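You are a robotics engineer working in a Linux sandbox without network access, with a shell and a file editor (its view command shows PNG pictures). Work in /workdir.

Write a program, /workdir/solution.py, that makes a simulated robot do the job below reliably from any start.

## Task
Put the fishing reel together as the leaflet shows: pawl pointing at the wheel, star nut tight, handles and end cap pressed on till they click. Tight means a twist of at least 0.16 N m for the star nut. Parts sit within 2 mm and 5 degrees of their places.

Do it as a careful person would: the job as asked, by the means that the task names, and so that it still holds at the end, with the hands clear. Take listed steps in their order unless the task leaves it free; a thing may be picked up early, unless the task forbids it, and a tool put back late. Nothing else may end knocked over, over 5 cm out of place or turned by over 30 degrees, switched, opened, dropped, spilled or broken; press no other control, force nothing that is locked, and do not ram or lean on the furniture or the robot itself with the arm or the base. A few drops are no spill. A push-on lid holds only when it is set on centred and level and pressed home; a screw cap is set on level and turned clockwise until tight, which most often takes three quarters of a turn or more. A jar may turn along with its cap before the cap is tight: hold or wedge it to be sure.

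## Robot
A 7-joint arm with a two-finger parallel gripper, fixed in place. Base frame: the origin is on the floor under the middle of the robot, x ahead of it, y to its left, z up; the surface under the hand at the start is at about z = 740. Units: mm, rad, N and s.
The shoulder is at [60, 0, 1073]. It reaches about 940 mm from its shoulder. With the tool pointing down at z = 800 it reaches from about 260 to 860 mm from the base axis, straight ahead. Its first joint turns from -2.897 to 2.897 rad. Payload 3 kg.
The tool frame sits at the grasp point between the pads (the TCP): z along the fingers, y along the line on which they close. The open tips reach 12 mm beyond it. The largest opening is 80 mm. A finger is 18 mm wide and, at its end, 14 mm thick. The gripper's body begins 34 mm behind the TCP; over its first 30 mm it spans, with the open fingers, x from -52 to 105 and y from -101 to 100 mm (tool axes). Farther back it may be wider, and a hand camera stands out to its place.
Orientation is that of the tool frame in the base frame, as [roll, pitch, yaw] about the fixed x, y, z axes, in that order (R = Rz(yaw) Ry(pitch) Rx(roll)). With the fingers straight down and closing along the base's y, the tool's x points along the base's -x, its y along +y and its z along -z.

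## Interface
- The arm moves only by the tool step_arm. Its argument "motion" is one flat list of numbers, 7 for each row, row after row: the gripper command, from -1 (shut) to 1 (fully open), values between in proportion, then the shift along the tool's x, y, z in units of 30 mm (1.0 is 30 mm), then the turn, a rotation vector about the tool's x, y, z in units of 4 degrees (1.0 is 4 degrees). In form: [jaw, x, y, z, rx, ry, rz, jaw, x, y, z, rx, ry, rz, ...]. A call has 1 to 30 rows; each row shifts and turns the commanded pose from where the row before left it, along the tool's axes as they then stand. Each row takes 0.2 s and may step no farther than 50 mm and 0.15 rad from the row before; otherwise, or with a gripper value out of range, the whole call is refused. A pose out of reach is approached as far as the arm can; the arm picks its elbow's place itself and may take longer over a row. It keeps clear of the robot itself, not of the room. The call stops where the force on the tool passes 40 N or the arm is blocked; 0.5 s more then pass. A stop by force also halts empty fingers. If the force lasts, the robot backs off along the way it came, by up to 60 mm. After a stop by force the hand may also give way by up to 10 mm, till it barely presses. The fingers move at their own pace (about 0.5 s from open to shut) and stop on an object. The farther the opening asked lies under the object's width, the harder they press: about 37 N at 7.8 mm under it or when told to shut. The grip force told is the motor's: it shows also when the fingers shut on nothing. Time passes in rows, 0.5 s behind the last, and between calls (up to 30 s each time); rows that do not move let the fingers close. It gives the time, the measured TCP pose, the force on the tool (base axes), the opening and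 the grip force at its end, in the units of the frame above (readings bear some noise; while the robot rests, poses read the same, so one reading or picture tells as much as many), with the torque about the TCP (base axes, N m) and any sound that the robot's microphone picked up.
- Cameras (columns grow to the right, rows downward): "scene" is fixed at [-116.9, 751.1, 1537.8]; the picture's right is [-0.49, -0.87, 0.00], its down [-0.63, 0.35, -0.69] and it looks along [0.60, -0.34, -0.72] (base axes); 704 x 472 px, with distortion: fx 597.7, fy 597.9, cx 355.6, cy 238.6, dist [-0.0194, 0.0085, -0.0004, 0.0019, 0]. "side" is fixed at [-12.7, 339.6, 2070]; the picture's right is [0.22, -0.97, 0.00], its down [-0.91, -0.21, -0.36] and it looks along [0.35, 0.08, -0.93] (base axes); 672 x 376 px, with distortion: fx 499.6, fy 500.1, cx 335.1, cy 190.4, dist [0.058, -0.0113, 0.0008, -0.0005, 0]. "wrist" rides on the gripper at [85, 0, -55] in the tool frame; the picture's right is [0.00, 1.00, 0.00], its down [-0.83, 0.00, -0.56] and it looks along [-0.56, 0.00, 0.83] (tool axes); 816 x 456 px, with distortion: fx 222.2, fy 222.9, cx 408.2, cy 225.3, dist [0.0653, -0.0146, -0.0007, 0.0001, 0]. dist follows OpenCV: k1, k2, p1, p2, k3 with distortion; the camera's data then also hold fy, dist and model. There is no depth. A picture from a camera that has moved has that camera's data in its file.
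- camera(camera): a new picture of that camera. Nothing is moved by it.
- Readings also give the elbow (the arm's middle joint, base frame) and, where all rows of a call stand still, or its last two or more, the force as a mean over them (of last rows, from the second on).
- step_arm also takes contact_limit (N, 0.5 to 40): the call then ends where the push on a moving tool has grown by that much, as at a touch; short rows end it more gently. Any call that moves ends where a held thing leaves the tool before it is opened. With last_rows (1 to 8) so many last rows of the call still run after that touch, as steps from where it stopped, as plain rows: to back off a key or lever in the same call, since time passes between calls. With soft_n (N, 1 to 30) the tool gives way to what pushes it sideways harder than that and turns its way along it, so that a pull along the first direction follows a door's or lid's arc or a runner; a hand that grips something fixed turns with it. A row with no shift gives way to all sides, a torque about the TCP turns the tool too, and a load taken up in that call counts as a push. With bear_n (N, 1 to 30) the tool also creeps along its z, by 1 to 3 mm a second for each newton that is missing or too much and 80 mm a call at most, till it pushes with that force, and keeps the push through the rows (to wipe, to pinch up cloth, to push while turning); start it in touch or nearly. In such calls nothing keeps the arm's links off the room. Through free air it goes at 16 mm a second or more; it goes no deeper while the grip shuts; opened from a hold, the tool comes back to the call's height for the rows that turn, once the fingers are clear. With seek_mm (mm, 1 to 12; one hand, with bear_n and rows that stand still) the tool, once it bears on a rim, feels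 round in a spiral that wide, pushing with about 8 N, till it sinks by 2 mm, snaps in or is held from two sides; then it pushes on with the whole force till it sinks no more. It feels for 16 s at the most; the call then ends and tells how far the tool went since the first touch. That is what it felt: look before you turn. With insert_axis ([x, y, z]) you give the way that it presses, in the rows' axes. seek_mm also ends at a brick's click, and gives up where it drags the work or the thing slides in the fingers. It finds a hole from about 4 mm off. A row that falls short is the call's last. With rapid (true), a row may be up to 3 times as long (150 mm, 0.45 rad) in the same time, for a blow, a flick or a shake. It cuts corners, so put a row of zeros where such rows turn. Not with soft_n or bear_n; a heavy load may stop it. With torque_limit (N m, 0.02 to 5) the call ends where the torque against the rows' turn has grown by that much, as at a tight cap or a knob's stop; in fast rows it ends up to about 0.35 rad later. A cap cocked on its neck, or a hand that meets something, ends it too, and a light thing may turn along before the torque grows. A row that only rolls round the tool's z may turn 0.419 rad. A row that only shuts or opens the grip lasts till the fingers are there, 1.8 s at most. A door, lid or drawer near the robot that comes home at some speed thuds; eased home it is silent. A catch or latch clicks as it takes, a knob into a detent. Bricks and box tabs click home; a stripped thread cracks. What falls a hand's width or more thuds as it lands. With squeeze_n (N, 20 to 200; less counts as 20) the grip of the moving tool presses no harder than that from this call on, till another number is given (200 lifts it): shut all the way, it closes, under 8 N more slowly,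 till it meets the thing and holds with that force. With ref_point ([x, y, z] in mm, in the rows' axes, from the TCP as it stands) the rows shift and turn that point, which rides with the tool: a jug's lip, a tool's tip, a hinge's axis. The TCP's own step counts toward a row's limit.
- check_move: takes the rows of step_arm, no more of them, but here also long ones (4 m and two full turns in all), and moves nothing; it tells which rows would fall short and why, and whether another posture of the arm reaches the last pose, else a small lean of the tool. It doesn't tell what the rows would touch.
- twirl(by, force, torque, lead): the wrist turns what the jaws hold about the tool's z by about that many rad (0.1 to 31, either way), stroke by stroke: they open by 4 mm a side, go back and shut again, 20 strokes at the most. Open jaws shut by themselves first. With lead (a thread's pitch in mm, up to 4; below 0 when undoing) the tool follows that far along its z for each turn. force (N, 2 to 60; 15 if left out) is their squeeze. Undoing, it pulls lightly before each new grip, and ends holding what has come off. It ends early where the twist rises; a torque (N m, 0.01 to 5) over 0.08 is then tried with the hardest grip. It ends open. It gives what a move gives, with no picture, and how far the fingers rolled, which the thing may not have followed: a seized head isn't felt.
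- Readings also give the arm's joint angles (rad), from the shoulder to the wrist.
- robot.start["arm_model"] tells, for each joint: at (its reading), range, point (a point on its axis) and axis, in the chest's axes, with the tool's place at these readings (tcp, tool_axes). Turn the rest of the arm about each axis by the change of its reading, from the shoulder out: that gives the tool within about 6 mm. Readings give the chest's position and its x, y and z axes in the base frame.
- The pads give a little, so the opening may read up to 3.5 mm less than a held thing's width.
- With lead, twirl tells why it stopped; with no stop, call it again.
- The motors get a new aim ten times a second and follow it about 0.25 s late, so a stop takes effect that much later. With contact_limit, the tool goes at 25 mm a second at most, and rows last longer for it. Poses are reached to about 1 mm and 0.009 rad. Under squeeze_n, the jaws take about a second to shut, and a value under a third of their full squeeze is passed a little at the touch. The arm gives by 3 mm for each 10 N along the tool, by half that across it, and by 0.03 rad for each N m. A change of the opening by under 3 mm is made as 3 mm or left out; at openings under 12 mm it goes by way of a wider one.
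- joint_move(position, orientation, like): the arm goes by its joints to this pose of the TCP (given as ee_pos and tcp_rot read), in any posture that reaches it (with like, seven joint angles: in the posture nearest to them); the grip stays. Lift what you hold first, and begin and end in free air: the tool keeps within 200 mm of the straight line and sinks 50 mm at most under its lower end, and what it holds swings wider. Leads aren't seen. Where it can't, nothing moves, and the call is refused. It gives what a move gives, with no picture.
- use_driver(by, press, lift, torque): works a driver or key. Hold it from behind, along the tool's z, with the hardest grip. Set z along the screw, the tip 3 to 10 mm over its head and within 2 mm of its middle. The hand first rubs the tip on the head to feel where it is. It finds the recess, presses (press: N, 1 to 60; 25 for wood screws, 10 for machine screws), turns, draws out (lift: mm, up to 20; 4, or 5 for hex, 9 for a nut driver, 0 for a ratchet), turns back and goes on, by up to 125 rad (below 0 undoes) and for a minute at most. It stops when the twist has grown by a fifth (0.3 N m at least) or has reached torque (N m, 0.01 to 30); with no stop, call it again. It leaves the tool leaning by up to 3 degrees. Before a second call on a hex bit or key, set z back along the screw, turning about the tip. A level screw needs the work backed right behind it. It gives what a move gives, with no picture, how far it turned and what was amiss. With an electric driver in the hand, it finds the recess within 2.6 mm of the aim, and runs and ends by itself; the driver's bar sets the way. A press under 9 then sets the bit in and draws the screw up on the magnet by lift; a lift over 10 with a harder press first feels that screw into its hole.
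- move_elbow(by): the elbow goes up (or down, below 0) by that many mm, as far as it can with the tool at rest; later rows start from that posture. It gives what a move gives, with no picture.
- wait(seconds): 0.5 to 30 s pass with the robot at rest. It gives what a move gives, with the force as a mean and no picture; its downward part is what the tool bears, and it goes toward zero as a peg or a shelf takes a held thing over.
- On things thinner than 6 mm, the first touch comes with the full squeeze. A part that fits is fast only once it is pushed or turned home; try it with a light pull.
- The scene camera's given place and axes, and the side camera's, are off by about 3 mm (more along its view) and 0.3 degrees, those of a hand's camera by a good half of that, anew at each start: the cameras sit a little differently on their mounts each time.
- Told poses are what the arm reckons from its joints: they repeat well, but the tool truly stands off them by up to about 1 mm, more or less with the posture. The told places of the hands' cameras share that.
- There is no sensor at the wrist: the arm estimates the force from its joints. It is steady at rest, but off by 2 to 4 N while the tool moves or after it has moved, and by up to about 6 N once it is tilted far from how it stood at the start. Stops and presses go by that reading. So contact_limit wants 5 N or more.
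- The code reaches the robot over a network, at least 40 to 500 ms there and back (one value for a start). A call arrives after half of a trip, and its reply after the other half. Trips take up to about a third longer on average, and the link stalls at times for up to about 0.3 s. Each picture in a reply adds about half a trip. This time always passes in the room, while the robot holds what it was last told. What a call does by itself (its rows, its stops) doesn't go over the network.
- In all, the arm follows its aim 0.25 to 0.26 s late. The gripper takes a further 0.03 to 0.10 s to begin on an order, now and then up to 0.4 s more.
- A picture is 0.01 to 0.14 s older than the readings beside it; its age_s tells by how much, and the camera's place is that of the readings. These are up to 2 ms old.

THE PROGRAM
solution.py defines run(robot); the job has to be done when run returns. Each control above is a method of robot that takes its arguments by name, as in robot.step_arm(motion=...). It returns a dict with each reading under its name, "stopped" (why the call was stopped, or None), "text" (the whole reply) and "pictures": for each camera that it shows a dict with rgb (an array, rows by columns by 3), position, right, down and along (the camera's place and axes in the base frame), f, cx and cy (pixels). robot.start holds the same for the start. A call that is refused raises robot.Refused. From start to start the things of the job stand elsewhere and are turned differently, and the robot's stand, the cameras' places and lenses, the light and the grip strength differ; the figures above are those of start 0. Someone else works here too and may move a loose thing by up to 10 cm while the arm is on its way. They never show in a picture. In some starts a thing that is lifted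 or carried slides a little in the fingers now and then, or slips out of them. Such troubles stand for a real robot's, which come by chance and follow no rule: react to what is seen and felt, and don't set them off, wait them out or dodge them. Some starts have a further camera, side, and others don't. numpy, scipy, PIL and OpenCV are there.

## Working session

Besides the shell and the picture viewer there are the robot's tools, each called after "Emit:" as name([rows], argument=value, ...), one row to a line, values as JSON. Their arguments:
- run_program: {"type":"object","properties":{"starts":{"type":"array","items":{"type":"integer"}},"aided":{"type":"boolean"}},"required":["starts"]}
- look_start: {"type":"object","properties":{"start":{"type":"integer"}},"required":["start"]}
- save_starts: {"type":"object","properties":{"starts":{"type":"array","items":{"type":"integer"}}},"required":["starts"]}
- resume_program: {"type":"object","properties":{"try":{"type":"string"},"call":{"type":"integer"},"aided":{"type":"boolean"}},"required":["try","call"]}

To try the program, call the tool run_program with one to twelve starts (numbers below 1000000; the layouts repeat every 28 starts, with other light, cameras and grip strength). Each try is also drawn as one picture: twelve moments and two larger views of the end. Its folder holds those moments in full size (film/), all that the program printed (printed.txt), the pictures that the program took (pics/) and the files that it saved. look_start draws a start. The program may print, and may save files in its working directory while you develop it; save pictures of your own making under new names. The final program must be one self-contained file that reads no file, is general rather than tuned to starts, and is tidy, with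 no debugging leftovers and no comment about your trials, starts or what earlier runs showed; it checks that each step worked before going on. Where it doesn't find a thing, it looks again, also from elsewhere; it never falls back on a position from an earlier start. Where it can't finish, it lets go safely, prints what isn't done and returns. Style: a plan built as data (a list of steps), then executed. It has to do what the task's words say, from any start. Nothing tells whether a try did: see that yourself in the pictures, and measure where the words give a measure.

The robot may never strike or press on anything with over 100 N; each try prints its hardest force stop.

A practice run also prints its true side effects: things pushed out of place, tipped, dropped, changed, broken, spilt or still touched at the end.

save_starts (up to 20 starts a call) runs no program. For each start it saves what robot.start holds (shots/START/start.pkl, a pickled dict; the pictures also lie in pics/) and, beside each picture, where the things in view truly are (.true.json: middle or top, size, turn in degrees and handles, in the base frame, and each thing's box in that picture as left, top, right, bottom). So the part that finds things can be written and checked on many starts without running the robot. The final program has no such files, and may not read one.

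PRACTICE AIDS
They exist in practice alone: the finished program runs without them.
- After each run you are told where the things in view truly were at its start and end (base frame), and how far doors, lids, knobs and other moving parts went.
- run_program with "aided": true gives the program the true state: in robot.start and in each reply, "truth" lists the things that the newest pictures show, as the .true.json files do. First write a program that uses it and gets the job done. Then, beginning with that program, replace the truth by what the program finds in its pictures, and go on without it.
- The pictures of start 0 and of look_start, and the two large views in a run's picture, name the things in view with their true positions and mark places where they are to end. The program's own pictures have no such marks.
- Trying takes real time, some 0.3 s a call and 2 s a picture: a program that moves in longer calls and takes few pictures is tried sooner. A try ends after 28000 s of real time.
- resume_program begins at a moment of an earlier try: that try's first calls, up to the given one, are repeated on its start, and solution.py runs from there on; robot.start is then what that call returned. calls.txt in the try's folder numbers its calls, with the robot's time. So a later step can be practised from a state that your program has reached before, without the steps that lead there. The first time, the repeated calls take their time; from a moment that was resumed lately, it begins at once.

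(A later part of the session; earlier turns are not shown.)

```bash
cd /workdir; cat src/a_head.py src/b_models.py
```

```text
"""Puts the fishing reel together as its leaflet shows.

Every thing has a small solid model. The models serve to find and measure the things in the
pictures of the hand's camera, and to keep the hand clear of them. Lengths are in mm, angles in
degrees. A thing's pose is a 4 x 4 matrix; a pose of the tool is [x, y, z, yaw, tilt].
"""
import functools
import itertools
from dataclasses import dataclass

import cv2
import numpy as np
from scipy.ndimage import maximum_filter
from scipy.spatial import ConvexHull
from scipy.spatial.transform import Rotation

UP = np.array([0.0, 0.0, 1.0])


class Setback(Exception):
    """An attempt went wrong; the step can be tried again."""


class Slip(Setback):
    def __init__(self, kind, place):
        super().__init__(f'the {kind.name} slipped out of the fingers')
        self.kind, self.place = kind, place


# ---------------------------------------------------------------- geometry

def frame(place=(0, 0, 0), yaw=0.0, pitch=0.0):
    pose = np.eye(4)
    pose[:3, :3] = Rotation.from_euler('ZY', [yaw, pitch], degrees=True).as_matrix()
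    pose[:3, 3] = place
    return pose


def tool_frame(pose):
    """Fingers down and the camera on the -x side at yaw 0; a tilt above 0 lowers the camera."""
    return frame(pose[:3], pose[3], -pose[4]) @ np.diag([-1.0, 1.0, -1.0, 1.0])


def apply(pose, points):
    return np.asarray(points, float) @ pose[:3, :3].T + pose[:3, 3]


def heading(vector):
    return np.degrees(np.arctan2(vector[1], vector[0]))


def towards_yaw(yaw):
    return np.array([np.cos(np.radians(yaw)), np.sin(np.radians(yaw)), 0.0])


def lean_of(pose):
    return np.degrees(np.arccos(np.clip(pose[2, 2], -1, 1)))


def wrap(angle, period=360.0):
    return (angle + period / 2) % period - period / 2


def unit(vectors):
    return vectors / (np.linalg.norm(vectors, axis=-1, keepdims=True) + 1e-9)


def circle(radius, count=20, at=(0, 0)):
    turn = np.arange(count) * 2 * np.pi / count
    return np.c_[np.cos(turn), np.sin(turn)] * radius + at


def rectangle(x0, x1, y0, y1):
    return np.array([[x0, y0], [x1, y0], [x1, y1], [x0, y1]], float)


def level(outline, z):
    return np.c_[outline, np.full(len(outline), float(z))]


def lattice(x0, x1, y0, y1, step):
    xs, ys = (np.linspace(a, b, int(round((b - a) / step)) + 1) for a, b in ((x0, x1), (y0, y1)))
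    return np.stack(np.meshgrid(xs, ys, indexing='ij'), -1)


class Shape:
    """Convex solids, the edges that show in a picture, and points of known colour."""

    def __init__(self, spacing=1.2):
        self.spacing = spacing
        self.solids, self.drums, self.paints = [], [], []
        self.points, self.tangents, self.skin = np.zeros((3, 0, 3))

    def line(self, start, end):
        start, end = np.asarray(start, float), np.asarray(end, float)
        count = max(1, int(round(np.linalg.norm(end - start) / self.spacing)))
        points = start + np.outer((np.arange(count) + 0.5) / count, end - start)
        self.points = np.r_[self.points, points]
        self.tangents = np.r_[self.tangents, np.tile(unit(end - start), (count, 1))]
        return self

    def loop(self, corners):
        for start, end in zip(corners, np.roll(corners, -1, 0)):
            self.line(start, end)
        return self

    def rings(self, z, *radii, at=(0, 0)):
        for radius in radii:
            spokes = level(circle(1, max(10, int(2 * np.pi * radius / self.spacing))), 0)
            self.points = np.r_[self.points, spokes * radius + [*at, z]]
            self.tangents = np.r_[self.tangents, np.cross(UP, spokes)]
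        return self

    def solid(self, corners):
        corners = np.asarray(corners, float)
        planes = np.unique(ConvexHull(corners).equations.round(4), axis=0)
        middle = corners.mean(0)
        self.solids.append((planes, middle, np.linalg.norm(corners - middle, axis=1).max()))
        low, high = corners.min(0), corners.max(0)
        grid = np.stack(np.meshgrid(*(np.linspace(a, b, int((b - a) / 10) + 2) for a, b in zip(low, high))), -1)
        grid = grid.reshape(-1, 3)
        depth = (grid @ planes[:, :3].T + planes[:, 3]).max(1)
        self.skin = np.r_[self.skin, corners, grid[(depth < 0.1) & (depth > -7)]]
        return self

    def block(self, outline, bottom, top):
        return self.solid(np.r_[level(outline, bottom), level(outline, top)])

    def drum(self, radius, bottom, top, at=(0, 0), top_radius=None, outlined=True):
        count, top_radius = 32 if radius > 40 else 16, top_radius or radius
        if outlined:
            self.drums.append((np.array([*at, bottom], float), radius, (top_radius - radius) / (top - bottom), top - bottom))
        return self.solid(np.r_[level(circle(radius, count, at), bottom), level(circle(top_radius, count, at), top)])

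    def paint(self, colour, inside, outside=()):
        """The colour shows at the points inside, and not at those outside."""
        self.paints.append((colour, np.asarray(inside, float), np.asarray(outside, float).reshape(-1, 2)))
        return self

    def edges(self, pose, eye):
        """Edge points and their directions in the room, with the outlines of the drums seen from eye."""
        points, tangents = [self.points], [self.tangents]
        local_eye = apply(np.linalg.inv(pose), eye)
        for foot, radius, flare, height in self.drums:
            towards = (local_eye - foot) * [1, 1, 0]
            cosine = (radius + flare * (local_eye - foot)[2]) / (np.linalg.norm(towards) + 1e-9)
            if abs(cosine) < 0.9:
                heights = np.arange(self.spacing / 2, height, self.spacing)
                for side in (-1, 1):
                    spoke = cosine * unit(towards) + side * np.sqrt(1 - cosine ** 2) * np.cross(UP, unit(towards))
                    points.append(foot + radius * spoke + np.outer(heights, UP + flare * spoke))
                    tangents.append(np.tile(unit(UP + flare * spoke), (len(heights), 1)))
        return apply(pose, np.concatenate(points)), np.concatenate(tangents) @ pose[:3, :3].T

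    def entry(self, pose, eye, points, shrink=0.4):
        """How far along each ray from eye (0) to a point (1) the shape begins; infinite where it is missed."""
        inverse = np.linalg.inv(pose)
        rays = (points - eye) @ inverse[:3, :3].T
        eye = apply(inverse, eye) + 0 * rays
        directions = unit(rays)
        first = np.full(len(rays), np.inf)
        for planes, middle, radius in self.solids:
            near = np.linalg.norm(np.cross(middle - eye, directions), axis=1) < radius
            rate = rays[near] @ planes[:, :3].T
            rate[np.abs(rate) < 1e-9] = 1e-9
            meet = -(eye[near] @ planes[:, :3].T + planes[:, 3] + shrink) / rate
            enter = np.where(rate < 0, meet, -np.inf).max(1, initial=0.0)
            leave = np.where(rate > 0, meet, np.inf).min(1, initial=np.inf)
            first[near] = np.minimum(first[near], np.where(enter < leave, enter, np.inf))
        return first

    def gap(self, pose, points, most=40.0):
        """The distance from the shape to the nearest of the points, a little short at its corners."""
        local = apply(np.linalg.inv(pose), points)
        for planes, middle, radius in self.solids:
            near = local[((local - middle) ** 2).sum(1) < (radius + max(most, 0)) ** 2]
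            if len(near):
                most = min(most, (near @ planes[:, :3].T + planes[:, 3]).max(1).min())
        return most


@dataclass(eq=False)
class Thing:
    shape: Shape
    pose: np.ndarray

    @property
    def place(self):
        return self.pose[:3, 3]

    @property
    def yaw(self):
        return heading(self.pose[:3, 0])

    @property
    def heights(self):
        """Of its lowest and its highest point."""
        heights = apply(self.pose, self.shape.skin)[:, 2]
        return heights.min(), heights.max()


# ---------------------------------------------------------------- models

# Colours as (mean, spread) of [log red/green, log blue/green, log green], less the table's.
# Some have several means: matt, gleaming and shaded, or from afar and from close by.
BRASS = [(0.64, -0.86, 0.15), (0.42, -0.58, 0.85), (0.76, -1.15, -0.40)], (0.15, 0.26, 0.60)
BLACK = [(0.35, 0.00, -0.45), (0.42, -0.02, -0.95)], (0.12, 0.10, 0.40)
RED = [(1.30, -0.12, -0.30), (1.50, -0.22, -1.10)], (0.30, 0.14, 0.50)
STEEL = (0.40, -0.04, 0.35), (0.11, 0.13, 0.60)
CREAM = (0.42, -0.11, 0.63), (0.11, 0.13, 0.42)
LEATHER = [(0.68, -0.60, 0.35), (0.77, -0.70, 0.27)], (0.10, 0.14, 0.40)
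SEAL = [(0.85, -0.06, 0.05), (1.20, -0.20, -0.28)], (0.25, 0.12, 0.50)
VARNISH = [(0.88, -0.42, -0.26), (0.85, -0.47, -0.70)], (0.20, 0.20, 0.40)
WOOD = (0.66, -0.44, 0.00), (0.12, 0.14, 0.55)
BLUE = (0.14, 0.18, -0.12), (0.14, 0.07, 0.50)
TABLE = (0.00, 0.00, 0.00), (0.16, 0.10, 0.60)
PAPER = (0.42, -0.16, 0.20), (0.12, 0.14, 0.60)

TABLE_TOP = 740.0
RIDGES, RACK_TOP, RIDGE_TOP = (-50, 0, 50), 7.5, 15.0
SPINDLE_TOP = np.array([0.0, 0.0, 140.0])
PAWL_PIN = np.array([0.0, -41.7, 45.5])
HANDLE_PINS = {'left pin': np.array([54.2, 0.0, 46.5]), 'right pin': np.array([-54.2, 0.0, 46.5])}
CAMERA = np.array([85.0, 0.0, -55.0])


def disc_shape(radius, height, rings, colour, paint_radius, wall_shows=True):
    shape = Shape().drum(radius, 0, height, outlined=wall_shows).rings(height, radius, *rings)
    if wall_shows:
        shape.rings(0, radius)
    return shape.paint(colour, level(circle(paint_radius), height), np.r_[circle(radius + 7), circle(1, 5)])


def wheel_shape():
    shape = Shape().drum(18.5, 0, 9.8, outlined=False).rings(0.3, 19.1).rings(9.8, 18.5, 6)
    return shape.paint(BRASS, level(circle(12), 10), np.r_[circle(26), circle(1, 5)])


def pawl_shape():
    turn = np.radians(np.linspace(69.5, 290.5, 14))
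    outline = np.r_[7.15 * np.c_[np.cos(turn), np.sin(turn)], [[20.4, 0]]]
    shape = Shape().drum(7.15, 0, 11.6).block(outline, 0, 11.6)
    shape.loop(level(outline, 11.6)).loop(level(outline, 0)).rings(11.6, 3.45).rings(0, 3.45).line((20.4, 0, 0), (20.4, 0, 11.6))
    face = [(6, 0), (7, 2), (7, -2), (9, 0), (11, 0), (13, 0), (2, 5), (2, -5)]
    core = [(0, 3), (0, -3), (2, 0), (4, 3), (4, -3), (6, 0)]
    return shape.paint(RED, np.r_[level(face, 11.6), level(core, 2)], circle(21, at=(5, 0)))


def nut_shape():
    shape, outline = Shape().drum(16.1, 0, 12.3, outlined=False).rings(12.3, 5.25), []
    lobe = [(15.4, -4.8), (22.4, -4), (23.9, -2), (23.9, 2), (22.4, 4), (15.4, 4.8), (13.9, 8)]
    for yaw in range(0, 360, 60):
        corners = apply(frame(yaw=yaw), level(lobe, 12.3))
        shape.block(corners[:6, :2], 0, 12.3)
        outline.extend(corners)
    face = np.r_[circle(10.5, 12), circle(19, 6)]
    return shape.loop(np.array(outline)).paint(STEEL, level(face, 12.3), np.r_[circle(31), circle(1, 5)])


def pin_shape(shape, at):
    """Adds one of the spool's pins."""
    return shape.drum(2.8, 28.7, 46, at).rings(46, 2.1, at=at).rings(28.7, 2.8, at=at)


def spool_shape():
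    shape = Shape(2.5).drum(70.3, 0, 28.7, outlined=False).drum(20.9, 28.7, 42.9, outlined=False)
    shape.rings(28.7, 70.3).rings(42.9, 20.9, 14.45)
    shape.spacing = 1.2
    for pin in HANDLE_PINS.values():
        pin_shape(shape, pin[:2])
    return shape.paint(VARNISH, level(np.r_[circle(40), circle(63)], 28.7), circle(90))


def knob_shape(shape, at, foot):
    """Adds a handle that stands upright."""
    for low, high, radius, top_radius in ((0, 19, 10.6, 10.6), (19, 27.3, 10.6, 11.9), (27.3, 31, 11.9, 8.2)):
        shape.drum(radius, foot + low, foot + high, at, top_radius)
    return shape.rings(foot, 10.4, 3.4, at=at).rings(foot + 27.3, 11.9, at=at).rings(foot + 31, 8.2, at=at)


def handle_shape():
    """The origin is at the mouth of the hole; z points to the head."""
    return knob_shape(Shape(), (0, 0), 0).paint(CREAM, [(0, y, z) for y in (-5, 0, 5) for z in (7, 13, 19, 25)], circle(27))


@functools.lru_cache(maxsize=None)
def marks_shape(*covered):
    """What shows the spool's turn: its pins, and the handles on those that are covered."""
    shape = Shape()
    for post, pin in HANDLE_PINS.items():
        knob_shape(shape, pin[:2], 30) if post in covered else pin_shape(shape, pin[:2])
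    return shape


def cap_shape():
    shape = Shape().drum(8.85, 0, 13.4).drum(8.85, 13.4, 18, top_radius=5)
    shape.rings(0, 8.85).rings(13.4, 8.85).rings(18, 5)
    return shape.paint(BRASS, level(np.r_[circle(4, 6), circle(1.5, 3)], 15), np.r_[circle(15), circle(20)])


def base_shape():
    """The origin is on the table under the spindle; x points to the foot at the back."""
    board = rectangle(-84.8, 100.1, -85.1, 85.1)
    shape = Shape(3).block(board, 0, 28).loop(level(board, 28)).drum(72, 28, 35, outlined=False).rings(35, 72)
    shape.rings(28, 72).block(rectangle(88, 93, -36, 36), 28, 46).block(rectangle(70, 90, -10, 10), 28, 35)
    shape.spacing = 1.2
    shape.drum(9, 35, 39.5, outlined=False).rings(39.5, 9).drum(4.75, 39.5, SPINDLE_TOP[2]).rings(SPINDLE_TOP[2], 4)
    shape.drum(2.5, 35, PAWL_PIN[2], PAWL_PIN[:2], outlined=False)
    for x in (-9.5, 9.5):
        guide = rectangle(x - 1.6, x + 1.6, -50.1, -33.2)
        shape.block(guide, 35, 38.4).loop(level(guide, 38.4))
    wood = [(x, y) for x in (-76, -60, 60, 76, 92) for y in (-62, 62, -78, 78)] + [(-79, 0), (0, 79), (0, -79)]
    beside = [(x, y) for x in (-70, 0, 90) for y in (-110, 110)]
    return shape.paint(BLUE, level(circle(58), 35)).paint(WOOD, level(wood, 28), beside)


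def rack_shape():
    board = rectangle(-30, 30, -80, 80)
    shape = Shape(3).block(board, 0, RACK_TOP).loop(level(board, RACK_TOP))
    for y in RIDGES:
        shape.block(rectangle(-25, 25, y - 3.5, y + 3.5), RACK_TOP, RIDGE_TOP)
    wood = [(x, y) for x in (-22, 0, 22) for y in (-73, -25, 25, 73)]
    beside = [(x, y) for x in (-42, 42) for y in (-60, -20, 20, 60)] + [(0, -90), (0, 90)]
    return shape.paint(WOOD, level(wood, RACK_TOP), beside)


def leaflet_shape():
    """The origin is the middle of the lower edge; the sheet leans back along x."""
    sheet = np.array([[0, -210, 3], [0, 210, 3], [112, 210, 265], [112, -210, 265]], float)
    shape = Shape(6).solid(np.r_[sheet, sheet + [8, 0, 0]]).block(rectangle(0, 190, -210, 210), 0, 4).loop(sheet)
    across = np.linspace(-200, 200, 21)
    before = [(-12, y) for y in across] + [(8, y) for y in (-245, -235, -225, 225, 235, 245)]
    return shape.paint(PAPER, [(x, y, 12) for x in (5, 12) for y in across], before)


@functools.lru_cache(maxsize=None)
def hand_shape(opening):
    """The gripper, its camera and the wrist, in the tool's axes."""
    shape = Shape()
    for side in (-1, 1):
        tip = [(x, y, z) for x in (-9, 9) for y in (0, 14) for z in (-6, 12)]
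        shank = [(x, y, z) for x in (-10.5, 10.5) for y, z in ((8, -6), (15, -5), (26, -21), (26, -34), (11, -34))]
        for corners in (tip, shank):
            shape.solid((np.array(corners, float) + [0, opening / 2, 0]) * [1, side, 1])
    shape.solid(np.r_[level(rectangle(-22, 22, -101, 101), -34), level(rectangle(-32, 32, -102, 102), -62),
                      level(rectangle(-32, 32, -102, 102), -100)])
    return shape


def body_shape():
    """What rides on the hand outside the camera's view."""
    shape = Shape().block(rectangle(-54, -28, -45, 45), -90, -38).drum(62, -265, -100, outlined=False)
    camera = [(x, y, z) for y in (-45, 45) for x, z in ((95, -49), (106, -60), (90, -95), (70, -64))]
    return shape.solid(camera).block(rectangle(30, 90, -30, 30), -125, -75)


def pad_shape(opening):
    """The edges of the two dark pads, on which the hand's camera is calibrated."""
    lines = np.array([[(8.8, 9.43, -4), (8.8, 9.43, 7.5)], [(-7, 8.42, -5.47), (7, 8.42, -5.47)],
                      [(8.8, 1, 9.5), (8.8, 8, 9.5)], [(8.8, 1.5, -5.47), (8.8, 7.5, -5.47)],
                      [(8.8, 14.39, -3.5), (8.8, 14.39, 7.5)]]) + [0, opening / 2, 0]
    shape = Shape(0.9)
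    for start, end in np.r_[lines, lines * [1, -1, 1]]:
        shape.line(start, end)
    return shape


@dataclass(eq=False)
class Kind:
    """A sort of thing. period: the turn after which it looks the same, 0 if it is round.
    width: between the pads. hold: how high over its foot the grasp point belongs.
    tilts: the least, the best and the greatest tilt of the tool against its axis.
    can_lie: whether it can be taken from its side. flank: the bearing of the side on which it would lie.
    grip_period: the turn from one way of gripping it to the next."""
    name: str
    shape: Shape
    period: float = 0.0
    height: float = 0.0
    width: float = 0.0
    hold: float = 13.0
    tilts: tuple = (-25, 0, 28)
    can_lie: bool = False
    flank: float = 0.0
    grip_period: float = 15.0

    def yaws(self, step):
        return np.arange(0, self.period or 1, step)

    def middle(self, thing):
        return apply(thing.pose, UP * self.height / 2)

    def is_on_edge(self, thing):
        return lean_of(thing.pose) > 60 and not self.can_lie

    def stances(self, step, fallen=False):
        """The poses in which it rests on a level surface at the origin, in groups that look alike."""
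        on_side = frame((-self.height / 2, 0, self.width / 2 - 0.4), pitch=87.5) @ frame(yaw=-self.flank)
        lying = [[frame(yaw=yaw + half) @ on_side for yaw in np.arange(0, 180, step)] for half in (0, 180)]
        on_head = [[frame(UP * self.height, pitch=180)]] if self.can_lie and fallen else []
        return [[frame(yaw=yaw) for yaw in self.yaws(step)]] + (lying if self.can_lie or fallen else []) + on_head

    def leanings(self):
        """The poses in which it is propped on an edge, with its rim on a level surface."""
        return [frame(UP * self.width / 2 * np.sin(np.radians(lean)), way, lean) @ frame(yaw=yaw)
                for lean in range(10, 41, 5) for way in range(0, 360, 15) for yaw in self.yaws(15)]


BODY = body_shape()
BASE = Kind('reel base', base_shape(), 360)
RACK = Kind('rack', rack_shape(), 180)
LEAFLET = Kind('leaflet', leaflet_shape(), 360)
WHEEL = Kind('click wheel', wheel_shape(), 0, 10, 37)
PAWL = Kind('pawl', pawl_shape(), 360, 12, 14, 19.5, (24, 28, 30), flank=69.5, grip_period=360)
BEARING = Kind('bearing', disc_shape(13, 7.7, [10.7, 8.1, 5.5], SEAL, 9.4, False), 0, 8, 26, 14)
SPOOL = Kind('spool', spool_shape(), 180, 43, 42, 46, (-12, 0, 24))
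WASHER = Kind('washer', disc_shape(14.9, 3.2, [5.55], LEATHER, 10.5, False), 0, 4, 30, 10)
COLLAR = Kind('collar', disc_shape(16.8, 8.7, [5.7], BLACK, 11.5), 0, 9, 34)
NUT = Kind('star nut', nut_shape(), 60, 13, 44, flank=30, grip_period=60)
HANDLE = Kind('handle', handle_shape(), 0, 31, 22, 22.5, (-10, 55, 62), can_lie=True)
CAP = Kind('end cap', cap_shape(), 0, 18, 18, 14.5, (-25, 0, 62), can_lie=True)
PARTS = (SPOOL, WHEEL, PAWL, BEARING, WASHER, COLLAR, NUT, HANDLE, CAP)
```

```bash
cd /workdir; cat src/c_vision.py src/d_arm.py
```

```text
# ---------------------------------------------------------------- pictures

NO_SHIFT = np.zeros((1, 3))
LIKELY, SURE = 0.3, 0.45


class View:
    """A picture with its camera, and the things that are known to stand in its way."""

    def __init__(self, picture, screens=(), shift=(0, 0, 0), table_tone=(0, 0, 0)):
        self.axes = np.array([picture['right'], picture['down'], picture['along']], float)
        self.eye = np.array(picture['position'], float) + np.dot(shift, self.axes)
        self.focal = np.array([picture['f'], picture.get('fy', picture['f'])])
        self.middle = np.array([picture['cx'], picture['cy']])
        self.distortion = picture.get('dist', [0] * 5)
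        self.screens = list(screens)
        image = cv2.GaussianBlur(np.asarray(picture['rgb'], np.float32), (0, 0), 0.6)
        self.size = np.array(image.shape[1::-1])
        across, down = (cv2.Scharr(image, cv2.CV_32F, *way) / 32 for way in ((1, 0), (0, 1)))
        self.slopes = np.dstack([(a * b).mean(2) for a, b in ((across, across), (across, down), (down, down))])
        self.light = cv2.GaussianBlur(image.mean(2), (0, 0), 2.5) + 40
        red, green, blue = np.moveaxis(np.log(image + 8), 2, 0)
        self.tones = np.dstack([red - green, blue - green, green])
        self.table_tone = np.array(table_tone, float)

    def project(self, points):
        local = (points - self.eye) @ self.axes.T
        depth = np.maximum(local[..., 2], 1e-3)
        x, y = np.clip(local[..., 0] / depth, -2, 2), np.clip(local[..., 1] / depth, -2, 2)
        k1, k2, p1, p2, k3 = self.distortion
        r2 = np.minimum(x * x + y * y, 5.0)
        scale = 1 + r2 * (k1 + r2 * (k2 + r2 * k3))
        bent = np.stack([x * scale + 2 * p1 * x * y + p2 * (r2 + 2 * x * x),
                         y * scale + p1 * (r2 + 2 * y * y) + 2 * p2 * x * y], -1)
        return bent * self.focal + self.middle

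    def sees(self, points, screens=()):
        pixels = self.project(points)
        seen = ((pixels > 3) & (pixels < self.size - 4)).all(1) & ((points - self.eye) @ self.axes[2] > 10)
        for thing in (*self.screens, *screens):
            seen[seen] = thing.shape.entry(thing.pose, self.eye, points[seen]) >= 1
        return seen

    @staticmethod
    def sample(image, pixels):
        """Reads an image at a 2-D array of pixel positions."""
        return cv2.remap(image, pixels.astype(np.float32), None, cv2.INTER_LINEAR, borderMode=cv2.BORDER_REPLICATE)

    def find_table_tone(self):
        """The colour of the blue-green table top, to which all other colours are referred."""
        tones = self.tones[::4, ::4].reshape(-1, 3)
        cloth = tones[(tones[:, 0] < -0.2) & (np.abs(tones[:, 1]) < 0.2)]
        return np.median(cloth if len(cloth) > 100 else tones, axis=0)

    def likeness(self, colour, points):
        """From 0 to 1: how like the colour the picture is at a 2-D array of points."""
        means, spread = colour
        tones = self.sample(self.tones, self.project(points)) - self.table_tone
        return np.exp(-0.5 * np.min([(((tones - mean) / spread) ** 2).sum(-1) for mean in np.atleast_2d(means)], axis=0))

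    def contrast(self, pixels, normals):
        """The strength of edges across the normals, in grey values per pixel, and the same from 0 to 1."""
        xx, xy, yy = np.moveaxis(self.sample(self.slopes, pixels), -1, 0)
        nx, ny = normals[..., 0], normals[..., 1]
        power = np.maximum(xx * nx * nx + 2 * xy * nx * ny + yy * ny * ny, 0)
        strength = np.sqrt(power)
        aligned = power / (xx + yy + 1e-6)
        return strength, aligned ** 2 * strength / (strength + 0.03 * self.sample(self.light, pixels))

    def trace(self, thing, screens=()):
        """The thing's visible edge points: in the room, in the picture, their normals there, and px per mm."""
        points, tangents = thing.shape.edges(thing.pose, self.eye)
        seen = self.sees(points, (thing, *screens))
        points, tangents = points[seen], tangents[seen]
        pixels = self.project(points)
        motion = np.stack([self.project(points + 0.1 * axis) - pixels for axis in np.eye(3)], -1) / 0.1
        along = unit(np.einsum('nij,nj->ni', motion, tangents))
        return points, pixels, np.c_[-along[:, 1], along[:, 0]], motion


def search(shape, poses, shifts, views, screens=()):
    """Tries every pose with every shift and gives the thing whose edges lie best in the views."""
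    best_score, best_pose = -1.0, poses[0]
    for pose in poses:
        total, count = np.zeros(len(shifts)), 8.0
        for view in views:
            points, pixels, normals, motion = view.trace(Thing(shape, pose), screens)
            if len(points):
                total += view.contrast(pixels + np.einsum('nij,sj->sni', motion, shifts), normals)[1].sum(1)
                count += len(points)
        if total.max() / count > best_score:
            best_score, best_pose = total.max() / count, frame(shifts[total.argmax()]) @ pose
    return Thing(shape, best_pose)


def nearest_edges(view, pixels, normals, reach):
    """For each point, how far along its normal the likeliest edge lies (px), and how clear that edge is."""
    steps = np.arange(-reach - 0.5, reach + 0.6, 0.25)
    strength, clearness = view.contrast(pixels[:, None] + steps[:, None] * normals[:, None], normals[:, None])
    strength = cv2.GaussianBlur(strength, (7, 1), 1.5)
    before, here, after = strength[:, :-2], strength[:, 1:-1], strength[:, 2:]
    merit = clearness[:, 1:-1] * ((here > before) & (here >= after))
    rows = np.arange(len(pixels))
    best = (merit * np.sqrt(here) * np.exp(-(steps[1:-1] / reach) ** 2)).argmax(1)
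    a, b, c = before[rows, best], here[rows, best], after[rows, best]
    return steps[best + 1] + 0.125 * np.clip((c - a) / (2 * b - a - c + 1e-6), -1, 1), merit[rows, best]


def fit(thing, views, slack, screens=(), axes=np.eye(3), reaches=(3, 3, 2, 1.5, 1.25, 1.25)):
    """Moves the thing onto its edges in the views. slack tells how far it may be off along and about
    the axes. Gives the fitted thing and the share of its edges that were found."""
    scale = np.r_[slack[:3], np.radians(slack[3:])]
    state, pose, support = np.zeros(6), thing.pose, 0.0
    for reach in reaches:
        matrix, pull, found, count = np.eye(6), -state, 0.0, 8.0
        for view in views:
            points, pixels, normals, motion = view.trace(Thing(thing.shape, pose), screens)
            if len(points):
                offsets, clearness = nearest_edges(view, pixels, normals, reach)
                rates = np.einsum('ni,nij->nj', normals, motion)
                rates = np.c_[rates @ axes, np.cross(points - pose[:3, 3], rates) @ axes] * scale
                weights = 3 * clearness ** 2 / (1 + (offsets / (0.35 * reach)) ** 2)
                matrix += rates.T @ (rates * weights[:, None])
                pull = pull + rates.T @ (weights * offsets)
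                found += ((clearness > 0.35) & (np.abs(offsets) < 0.8)).sum()
                count += len(points)
        state = state + np.linalg.solve(matrix, pull)
        pose = thing.pose.copy()
        pose[:3, 3] += axes @ (state * scale)[:3]
        pose[:3, :3] = Rotation.from_rotvec(axes @ (state * scale)[3:]).as_matrix() @ pose[:3, :3]
        support = found / count
    return Thing(thing.shape, pose), support


def colour_match(thing, view, screens):
    """From 0 to 1: how well a part's colour shows in the view; a third of its points is enough."""
    (colour, points, _), = thing.shape.paints
    points = apply(thing.pose, points)
    points = points[view.sees(points, screens)]
    return min(1.0, 3 * view.likeness(colour, points[None]).mean()) if len(points) else 0.0


def ground_height(spots, things):
    """The height of whatever is uppermost at the spots."""
    floor = level(spots, TABLE_TOP)
    depth = np.ones(len(floor))
    for thing in things:
        near = np.linalg.norm(spots - thing.place[:2], axis=1) < np.linalg.norm(thing.shape.skin, axis=1).max()
        entry = thing.shape.entry(thing.pose, floor[near] + 300 * UP, floor[near], shrink=0)
        depth[near] = np.minimum(depth[near], entry)
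    return TABLE_TOP + 300 * (1 - depth)


class Chart:
    """The table seen from above, put together from several views."""
    CELL = 2.5

    def __init__(self, views, middle, extent, supports=(), screens=()):
        self.views, self.screens = views, (*supports, *screens)
        self.grid = lattice(-extent, extent, -extent, extent, self.CELL) + middle[:2]
        spots, size = self.grid.reshape(-1, 2), self.grid.shape[:2]
        self.ground = maximum_filter(ground_height(spots, supports).reshape(size), 5)
        coarse = np.dstack([self.grid, self.ground + 12])[::2, ::2]
        masks = [view.sees(coarse.reshape(-1, 3), self.screens).reshape(coarse.shape[:2]) for view in views]
        self.masks = [cv2.resize(mask.astype(np.float32), size[::-1]) for mask in masks]
        cloth = cv2.morphologyEx((self.likeness(TABLE, 0) > 0.4).astype(np.uint8), cv2.MORPH_OPEN, np.ones((9, 9)))
        hull = cv2.convexHull(cv2.findNonZero(cloth if cloth.any() else cloth + 1))
        self.on_table = cv2.fillConvexPoly(np.zeros(size, np.uint8), hull, 1)
        self.table_outline = self.grid[hull[:, 0, 1], hull[:, 0, 0]].astype(np.float32)

    def likeness(self, colour, height):
        points = np.dstack([self.grid, self.ground + height])
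        total = sum(view.likeness(colour, points) * mask for view, mask in zip(self.views, self.masks))
        return (total / np.maximum(sum(self.masks), 1)).astype(np.float32)

    def response(self, image, inside, outside):
        """At every cell, the image's mean over the offsets inside less its mean over those outside."""
        reach = int(np.abs(np.r_[inside, outside]).max() / self.CELL) + 2
        kernel = np.zeros((2 * reach + 1,) * 2, np.float32)
        for offsets, sign in ((inside, 1), (outside, -1)):
            np.add.at(kernel, tuple((offsets / self.CELL + reach).round().astype(int).T), sign / max(len(offsets), 1))
        return cv2.filter2D(image, -1, kernel, borderType=cv2.BORDER_CONSTANT)

    def peaks(self, kind, poses, count):
        """Where the kind's colours show best in one of these poses."""
        images = [self.likeness(colour, apply(poses[0], inside)[:, 2].mean()) for colour, inside, _ in kind.shape.paints]
        best, choice = np.zeros(self.ground.shape), np.zeros(self.ground.shape, int)
        for index, pose in enumerate(poses):
            turn = frame(yaw=heading(pose[:3, 1]) - 90)
            score = np.prod([np.maximum(self.response(image, apply(pose, inside)[:, :2], apply(turn, level(outside, 0))[:, :2]), 0)
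                             for image, (_, inside, outside) in zip(images, kind.shape.paints)], axis=0) * self.on_table
            choice[score > best] = index
            best = np.maximum(best, score)
        best **= 1 / len(images)
        cells = np.argwhere((best == maximum_filter(best, 9)) & (best > 0.1))
        cells = sorted(map(tuple, cells), key=lambda cell: -best[cell])[:count]
        return [(best[cell], frame((*self.grid[cell], self.ground[cell])), poses[choice[cell]]) for cell in cells]

    def find(self, kind, count=3, stances=None):
        """The likeliest sightings of a kind of thing, as (score, thing), best first."""
        found = []
        shifts = level(lattice(-7.5, 7.5, -7.5, 7.5, 1.5).reshape(-1, 2), 0)
        for poses in stances or kind.stances(6 if kind.period == 180 or kind is BASE else 15):
            for strength, spot, stance in self.peaks(kind, poses, count + 1):
                nearby = poses if kind in PARTS else [frame(yaw=turn) @ stance for turn in np.arange(-4.5, 5, 1.5)]
                thing = search(kind.shape, [spot @ pose for pose in nearby], shifts, self.views, self.screens)
                thing, support = fit(thing, self.views, (3, 3, kind in PARTS, 0, 0, 5), self.screens)
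                found.append((np.sqrt(strength * support), thing))
        best = []
        for score, thing in sorted(found, key=lambda sighting: -sighting[0]):
            if all(np.linalg.norm(kind.middle(thing) - kind.middle(other)) > 18 for _, other in best):
                best.append((score, thing))
        return best[:count]


# ---------------------------------------------------------------- the arm

LIGHT_TOUCH, FIRM_PUSH = 6.0, 34.0
PLAY = 11.0         # how much wider than a part the fingers open


def between(start, goal, stride, turn):
    """Tool poses in even steps from start, which is left out, to goal."""
    change = goal - start
    count = int(max(np.linalg.norm(change[:3]) / stride, np.abs(change[3:]).max() / turn)) + 1
    return [start + change * step / count for step in range(1, count + 1)]


def lifted(pose, by):
    return pose + [0, 0, by, 0, 0]


def tool_pose(point, spot, yaw, tilt):
    """The tool's pose that brings a point, given in the tool's axes, to a spot in the room."""
    return np.r_[spot - apply(tool_frame([0, 0, 0, yaw, tilt]), point), yaw, tilt]


class Arm:
    """Moves the tool, always from its measured pose. load is the held thing, in the tool's axes;
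    gripped is the opening at which the fingers last came to rest."""
    YAW_RANGE = (-108, 198)
    FULL_STRETCH = 700.0

    def __init__(self, robot):
        self.robot, self.reading = robot, robot.start
        self.shoulder = np.add(robot.start['chest position'], robot.start['arm_model']['point'][0])
        self.opening, self.gripped, self.load, self.snapped = 80.0, 80.0, None, False

    @property
    def place(self):
        return np.array(self.reading['ee_pos'], float)

    @property
    def tool(self):
        tool = frame(self.place)
        tool[:3, :3] = Rotation.from_euler('xyz', self.reading['tcp_rot']).as_matrix()
        return tool

    @property
    def pose(self):
        """The yaw counts whole turns, as the last joint does."""
        tool = self.tool
        rough_yaw = heading(self.place) - np.degrees(self.reading['joint angles'][6])
        yaw = rough_yaw + wrap(heading(tool[:3, 1]) - 90 - rough_yaw)
        return np.r_[self.place, yaw, heading([-tool[2, 2], tool[:3, 2] @ towards_yaw(yaw)])]

    @property
    def width(self):
        return self.reading['gripper_width']

    @property
    def force(self):
        return np.array(self.reading.get('mean force', self.reading['contact_force']), float)

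    @property
    def held(self):
        return Thing(self.load.shape, self.tool @ self.load.pose)

    @property
    def kind(self):
        return next(kind for kind in PARTS if kind.shape is self.load.shape)

    def stretch(self, pose):
        """How far the wrist is from the shoulder in this pose."""
        tool = tool_frame(pose)
        hand = apply(tool, [0, 0, -207]) - self.shoulder
        return np.hypot(hand @ tool[:3, 2], np.linalg.norm(np.cross(hand, tool[:3, 2])) - 88)

    def yaws_at(self, spot, yaws):
        """Those of the yaws, give or take whole turns, that the last joint allows over a spot."""
        least, most = heading(spot) + np.array(self.YAW_RANGE)
        return [yaw for yaw in least + (np.asarray(yaws) - least) % 360 if yaw <= most]

    def rows(self, frames, stride=45.0, turn=8.0):
        rows, last = [], self.tool
        for goal in frames:
            shift = goal[:3, 3] - last[:3, 3]
            spin = Rotation.from_matrix(last[:3, :3].T @ goal[:3, :3]).as_rotvec()
            count = int(max(np.linalg.norm(shift) / stride, np.degrees(np.linalg.norm(spin)) / turn)) + 1
            for done in np.arange(count) / count:
                axes = last[:3, :3] @ Rotation.from_rotvec(spin * done).as_matrix()
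                rows.append([self.opening / 40 - 1, *(shift @ axes / count / 30), *(np.degrees(spin) / count / 4)])
            last = goal
        return rows

    def frames(self, poses):
        corners = [self.pose, *poses]
        return [tool_frame(pose) for start, goal in zip(corners, poses) for pose in between(start, goal, 1000, 31)]

    def take_in(self, reading):
        """Notes a reply; tells whether the call ran to its end. After a slip the fingers open, lest they hold a post."""
        self.reading = reading
        self.snapped |= any(line.startswith('heard') and ('snap' in line or 'click' in line)
                            for line in reading['text'].splitlines())
        if self.load and (self.width < 0.75 * self.gripped - 1 or 'left the tool' in (reading['stopped'] or '')):
            slip = Slip(self.kind, self.held.place)
            self.grip(self.gripped + PLAY)
            raise slip
        return not reading['stopped'] and 'out of reach' not in reading['text']

    def send(self, rows, **options):
        try:
            return all(self.take_in(self.robot.step_arm(motion=np.ravel(rows[at:at + 30]).tolist(), **options))
                       for at in range(0, len(rows), 30))
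        except self.robot.Refused as refusal:
            raise Setback(f'a move was refused: {refusal}') from refusal

    def can_follow(self, poses):
        rows = self.rows(self.frames(poses), 1000, 45)
        return len(rows) <= 30 and 'every row is in reach' in self.robot.check_move(motion=np.ravel(rows).tolist())['text']

    def follow(self, poses, stride=45.0):
        if not self.send(self.rows(self.frames(poses), stride)):
            raise Setback('the arm was stopped on its way')

    def shift(self, by, stride=20.0, **options):
        return self.send(self.rows([frame(by) @ self.tool], stride), **options)

    def settle(self, pose, within=0.4):
        """Goes straight to a pose nearby, and takes up what the joints' friction leaves."""
        for _ in range(6):
            miss = pose - self.pose
            if np.hypot(*miss[:2]) < within and abs(miss[2]) < 0.8 and np.abs(miss[3:]).max() < 0.8:
                break
            self.follow([self.pose + miss * (1.0 if np.abs(miss).max() > 2 else 0.7)], stride=15)

    def seek(self):
        """From a touch, feels round for a hole and sinks into it with a light push; tells whether it found one."""
        self.send(self.rows([self.tool]) * 3, bear_n=LIGHT_TOUCH, seek_mm=4, insert_axis=(-UP @ self.tool[:3, :3]).tolist())
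        return 'sank' in (self.reading['stopped'] or '')

    def draw(self, way):
        """Moves sideways with a light push downward."""
        self.send(self.rows([frame(way) @ self.tool], 3), bear_n=LIGHT_TOUCH, insert_axis=(-UP @ self.tool[:3, :3]).tolist())

    def grip(self, opening):
        self.opening, self.load = min(opening, 80.0), None
        done = self.send(self.rows([self.tool]))
        self.gripped = self.width
        return done

    def twirl(self, **options):
        self.take_in(self.robot.twirl(**options))
        self.opening = self.width
        return self.reading['stopped'] or ''

    def picture(self):
        return self.robot.camera(camera='wrist')['pictures']['wrist']
```

```bash
cd /workdir; cat src/e_bench.py
```

```text
# ---------------------------------------------------------------- the bench

class Bench:
    """What is known to be on the table. The poses of the mounted parts are in the base's axes."""

    def __init__(self):
        self.base = self.rack = self.leaflet = self.table_outline = None
        self.loose = {kind: [] for kind in PARTS}
        self.mounted, self.home, self.fallen = {}, [], set()

    def on_reel(self, step):
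        return Thing(step.part.shape, self.base.pose @ self.mounted[step])

    def mount(self, step, thing):
        self.mounted[step] = np.linalg.inv(self.base.pose) @ thing.pose

    def unmount(self, step):
        self.mounted.pop(step, None)
        self.home = [other for other in self.home if other is not step]

    def seated(self, step):
        """Notes that the step's part is home."""
        yaw = self.on_reel(step).yaw
        if step.facing is not None:
            yaw -= step.part.period * round(self.turn_of(step, 360) / step.part.period)
        self.mount(step, Thing(step.part.shape, frame(self.seat(step), yaw)))
        self.home += [step] * (step not in self.home)
        if not self.missing(step.part):
            self.loose[step.part] = []

    def turn_of(self, step, period):
        """How far the step's part is turned from the way that it is to face."""
        return wrap(self.on_reel(step).yaw - self.base.yaw - step.facing, period)

    @property
    def spool_step(self):
        return next((step for step in self.home if step.part is SPOOL), None)

    def fixed(self, but=None):
        return [self.base, self.rack, self.leaflet, *(self.on_reel(step) for step in self.mounted if step is not but)]

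    def things(self, but=None):
        loose = [thing for things in self.loose.values() for thing in things if thing is not but]
        return self.fixed(but) + loose

    def cloud(self, but=None):
        return np.concatenate([apply(thing.pose, thing.shape.skin) for thing in self.things(but)])

    def note(self, kind, thing):
        """A loose part has been measured: it takes the place of all that was sighted there, but for what it lies on."""
        for other, things in self.loose.items():
            things[:] = [old for old in things if old.heights[1] < thing.heights[0] + 2 or (
                np.linalg.norm(other.middle(old) - kind.middle(thing)) > 16 and old.shape.gap(old.pose, kind.middle(thing)[None]) > 0)]
        self.loose[kind].insert(0, thing)

    def missing(self, kind):
        return sum(step.part is kind and step not in self.mounted for step in PLAN)

    def dropped(self, kind, place):
        """A part has fallen from a place: it is sought under there first, and may have landed on its side."""
        self.fallen.add(kind)
        self.loose[kind].insert(0, Thing(kind.shape, frame((*place[:2], ground_height(place[None, :2], self.fixed())[0]))))

    def is_free(self, kind, thing):
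        """Whether a sighting can be of a loose part rather than of one on the reel."""
        return all(np.linalg.norm((kind.middle(thing) - self.on_reel(step).place)[:2]) > 16 for step in self.mounted)

    def post(self, step):
        """The top of the spindle or pin that the step's part goes on."""
        if step.post in HANDLE_PINS:
            return apply(self.on_reel(self.spool_step).pose, HANDLE_PINS[step.post])
        return apply(self.base.pose, SPINDLE_TOP if step.post == 'spindle' else PAWL_PIN)

    def seat(self, step):
        """Where the foot of the step's part belongs."""
        return np.r_[self.post(step)[:2], TABLE_TOP + step.seat]

    def ridges(self):
        return [self.rack.pose @ frame((0, y, RIDGE_TOP)) for y in RIDGES]

    def supports(self, kind):
        """What a part may rest on: the fixed things, or after a fall also the other parts, if they are where they seem."""
        return [self.fixed(), self.things()] if kind in self.fallen else [self.fixed()]

    def rests(self, kind, spot):
        """The ways in which a part near a spot may rest, as (height of the ground, poses that look alike)."""
        spots = spot[:2] + np.r_[circle(5, 6), circle(11, 12), circle(17, 18)]
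        heights = np.unique(np.round([ground_height(spots, things) for things in self.supports(kind)], 1))
        heights = heights[np.diff(heights, append=np.inf) > 0.6][:6]
        propped = [(height, kind.leanings()) for height in heights[:-1] if kind.width > 2 * kind.height]
        return [(height, poses) for height in heights for poses in kind.stances(15, kind in self.fallen)] + propped

    def bears(self, kind, thing):
        """Whether a part in this pose neither cuts into what is under it nor would fall."""
        foot = np.concatenate([circle(share * kind.width / 2, int(40 * share)) for share in (0.4, 0.7, 0.95)])
        points = apply(thing.pose, np.r_[kind.shape.skin, level(foot, 0)])

        def rests_on(things):
            gaps = points[:, 2] - ground_height(points[:, :2], things)
            feet = (points[gaps < 2.5, :2] - kind.middle(thing)[:2]).astype(np.float32)
            return np.percentile(gaps, 8) > -2.5 and len(feet) > 0 and cv2.pointPolygonTest(cv2.convexHull(feet), (0, 0), True) > -5
        return any(map(rests_on, self.supports(kind)))

    def clearance(self, pose, opening, cloud, load=None, floor=-np.inf):
        """The gap between the hand, with its load, and the table's things; the fingers may come down to floor."""
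        tool, hand = tool_frame(pose), hand_shape(round(opening))
        gap = min(BODY.gap(tool, cloud), hand.gap(tool, cloud[cloud[:, 2] > floor]),
                  apply(tool, BODY.skin)[:, 2].min() - TABLE_TOP)
        if floor < TABLE_TOP:
            gap = min(gap, apply(tool, hand.skin)[:, 2].min() - TABLE_TOP)
        if load:
            gap = min(gap, load.shape.gap(tool @ load.pose, cloud), apply(tool @ load.pose, load.shape.skin)[:, 2].min() - TABLE_TOP)
        return gap

    def hides(self, pose, spot):
        """Whether a spot is out of the camera's sight from this pose of the tool."""
        eye = apply(tool_frame(pose), CAMERA)
        return any(thing.shape.entry(thing.pose, eye, spot[None])[0] < 1 for thing in self.fixed())

    def room(self, spots, but=None):
        """How far each spot is from the table's edge and from its things, the high ones counting as nearer."""
        cloud = self.cloud(but)
        return np.array([min(np.min(np.linalg.norm(cloud[:, :2] - spot[:2], axis=1) - np.minimum(cloud[:, 2] - TABLE_TOP, 50)),
                             cv2.pointPolygonTest(self.table_outline, tuple(spot[:2]), True)) for spot in spots])

    def free_spots(self, near):
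        """Spots on the table with room for the hand all round, the nearest first."""
        spots = lattice(-700, 700, -700, 700, 25).reshape(-1, 2)
        spots = spots[np.abs(np.linalg.norm(spots, axis=1) - 520) < 130]
        cost = np.linalg.norm(spots - near[:2], axis=1) - 10 * np.minimum(self.room(spots), 70)
        return level(spots[np.argsort(cost)], TABLE_TOP)


# ---------------------------------------------------------------- seeing

class Eye:
    """Finds and measures things with the hand's camera."""

    def __init__(self, arm, bench):
        self.arm, self.bench = arm, bench
        self.shift, self.table_tone, self.base_fits = np.zeros(3), np.zeros(3), 0

    def look(self):
        hand = Thing(hand_shape(round(self.arm.width)), self.arm.tool)
        return View(self.arm.picture(), [hand], self.shift, self.table_tone)

    def calibrate(self):
        """Finds where the camera truly sits from the open fingers in its picture."""
        view, tool = View(self.arm.picture()), self.arm.tool
        shifts = np.array(list(itertools.product(np.arange(-5.6, 5.7, 0.7), repeat=3)))
        pads, support = fit(search(pad_shape(self.arm.width), [tool], shifts, [view]), [view], (5, 5, 5, 0, 0, 0))
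        if support < 0.5:
            raise Setback('the fingers are not seen')
        self.shift, self.table_tone = view.axes @ (tool[:3, 3] - pads.place), view.find_table_tone()

    def find_fixtures(self, views, middle):
        """Finds the base, the rack and the leaflet behind them; tells whether all were seen."""
        bench, chart = self.bench, Chart(views, middle, 600)
        bases, racks = ([thing for score, thing in chart.find(kind, 1) if score > LIKELY] for kind in (BASE, RACK))
        if not (bases and racks):
            return False
        facing = [[frame(yaw=bases[0].yaw + turn) for turn in range(-30, 31, 5)]]
        for _, leaflet in chart.find(LEAFLET, 4, facing):
            if 100 < apply(np.linalg.inv(bases[0].pose), leaflet.place)[0] < 330:
                sideways = np.outer(np.arange(-80, 81, 1.5), leaflet.pose[:3, 1])
                bench.leaflet = fit(search(LEAFLET.shape, [leaflet.pose], sideways, views), views, (3, 3, 0, 0, 0, 1))[0]
                bench.base, bench.rack, bench.table_outline = bases[0], racks[0], chart.table_outline
                return True
        return False

    def chart(self, views, middle, extent):
        base, rack, leaflet, *mounted = self.bench.fixed()
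        return Chart(views, middle, extent, [base, rack, *mounted], [leaflet])

    def refit(self, thing, view, screens):
        """A thing that stands level, measured anew; None where it is not seen."""
        shifts = level(lattice(-3, 3, -3, 3, 0.75).reshape(-1, 2), 0)
        thing = search(thing.shape, [thing.pose], shifts, [view], screens)
        thing, support = fit(thing, [view], (1.5, 1.5, 0, 0, 0, 1.5), screens)
        return thing if support > 0.3 else None

    def refit_reel(self, view, hiding=()):
        """Measures the base anew. One view tells little of the distance, so that is averaged over all."""
        bench = self.bench
        base = self.refit(bench.base, view, [*bench.fixed()[1:], *hiding])
        ahead = towards_yaw(self.arm.pose[3])
        if base:
            self.base_fits += 1
            farther = (base.place - bench.base.place) @ ahead
            bench.base = Thing(base.shape, frame(-ahead * farther * (1 - 1 / self.base_fits)) @ base.pose)
        if bench.spool_step and self.arm.pose[4] < 30:
            self.refit_spool(view, hiding, ahead)

    def refit_spool(self, view, hiding, ahead):
        """Measures the spool's turn by its pins and the handles that are home on them."""
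        bench, spool = self.bench, self.bench.on_reel(self.bench.spool_step)
        handles = [step for step in bench.home if step.post in HANDLE_PINS]
        screens = [*hiding, *(bench.on_reel(step) for step in bench.mounted if step not in (*handles, bench.spool_step))]
        marks, shifts = marks_shape(*(step.post for step in handles)), np.outer(np.arange(-3, 3.1, 1), ahead)
        for reach, least in ((4, 0.45), (88, 0.5)):
            turned = [spool.pose @ frame(yaw=turn) for turn in np.arange(-reach, reach + 1)]
            found, support = fit(search(marks, turned, shifts, [view], screens), [view], (0.5, 0.5, 0, 0, 0, 2), screens)
            if support > least:
                bench.mount(bench.spool_step, Thing(spool.shape, frame(spool.place, found.yaw)))
                for step in handles:
                    bench.seated(step)
                return

    def measure(self, kind, spot, view):
        """The part that rests near a spot, as (score, thing)."""
        screens, best = self.bench.fixed(), (0.0, None)
        wide, narrow = (level(lattice(-reach, reach, -reach, reach, 1).reshape(-1, 2), 0) for reach in (12, 1))
        for height, poses in self.bench.rests(kind, spot):
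            thing = search(kind.shape, [frame((*spot[:2], height)) @ pose for pose in poses], wide, [view], screens)
            middle, lean = kind.middle(thing), lean_of(thing.pose)
            turns = range(-9, 10, 3) if 5 < lean < 175 else kind.yaws(3)
            thing = search(kind.shape, [frame(middle, turn) @ frame(-middle) @ thing.pose for turn in turns], narrow, [view], screens)
            rocking = 2.5 if 5 < lean < 60 else 0.1
            thing, support = fit(thing, [view], (2, 2, 0.03, rocking, rocking, 5), screens)
            sight, afloat = thing.place - view.eye, thing.heights[0] - height
            thing.pose[:3, 3] -= sight * afloat / sight[2]
            score = support * colour_match(thing, view, screens)
            if score > best[0] and self.bench.bears(kind, thing):
                best = score, thing
        return best

    def locate(self, kind, guess):
        """A part of this kind at the guess or else not far from it; None if there is none."""
        bench, view, spot = self.bench, self.look(), kind.middle(guess)
        if np.linalg.norm(spot - bench.rack.place) < 120:
            bench.rack = self.refit(bench.rack, view, bench.things(bench.rack)[2:]) or bench.rack
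        score, thing = self.measure(kind, spot, view)
        if score < SURE:
            for _, other in self.chart([view], spot, 150).find(kind, 2):
                if bench.is_free(kind, other):
                    score, thing = max((score, thing), self.measure(kind, kind.middle(other), view), key=lambda pair: pair[0])
        return thing if score > 0.38 else None

    def measure_load(self, view):
        """Measures how the held part lies between the fingers: much as it was, unless it has plainly slid or swung.
        Tells whether it was seen."""
        tool, held, kind, screens = self.arm.tool, self.arm.held, self.arm.kind, self.bench.fixed()
        axes = np.c_[unit(tool[:3, 0] * [1, 1, 0]), tool[:3, 1], UP]
        thing = search(kind.shape, [held.pose], lattice(-1.5, 1.5, -3, 3, 0.5).reshape(-1, 2) @ axes.T[1:], [view], screens)
        held = Thing(kind.shape, frame((thing.place - held.place) * [1, 1, 0]) @ held.pose)
        thing, support = fit(thing, [view], (0.3, 0.3, 2, 0, 1, 2), screens, axes)
        middle = frame(kind.middle(held), self.arm.pose[3])
        swung = [middle @ frame(pitch=pitch) @ np.linalg.inv(middle) @ held.pose for pitch in range(-40, 41, 4)]
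        slid = search(kind.shape, swung, lattice(-6, 6, -9, 4.5, 0.75).reshape(-1, 2) @ axes.T[::2], [view], screens)
        slid, slid_support = fit(slid, [view], (1, 0.3, 1, 0, 3, 2), screens, axes)
        if slid_support > support + 0.2 and colour_match(slid, view, screens) > 0.8 * colour_match(thing, view, screens):
            thing, support = slid, slid_support
        if support > 0.25:
            self.arm.load = Thing(kind.shape, np.linalg.inv(tool) @ thing.pose)
        return support > 0.25

    def inspect(self, step, view):
        """The step's part as it sits on its post; None if it is not there."""
        bench, kind = self.bench, step.part
        self.refit_reel(view)
        bench.unmount(step)
        seat, screens = bench.seat(step), bench.fixed()
        heights = np.arange(0, bench.post(step)[2] - seat[2] + 3, 6)
        shifts = lattice(-2, 2, -3, 3, 0.5).reshape(-1, 2) @ [view.axes[0], UP]
        poses = [frame(seat + UP * height, yaw) for height in heights for yaw in kind.yaws(3)]
        thing, support = fit(search(kind.shape, poses, shifts, [view], screens), [view], (0.2, 0.2, 2, 1, 1, 5), screens)
        if support * colour_match(thing, view, screens) < LIKELY:
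            return None
        bench.mount(step, thing)
        return thing
```

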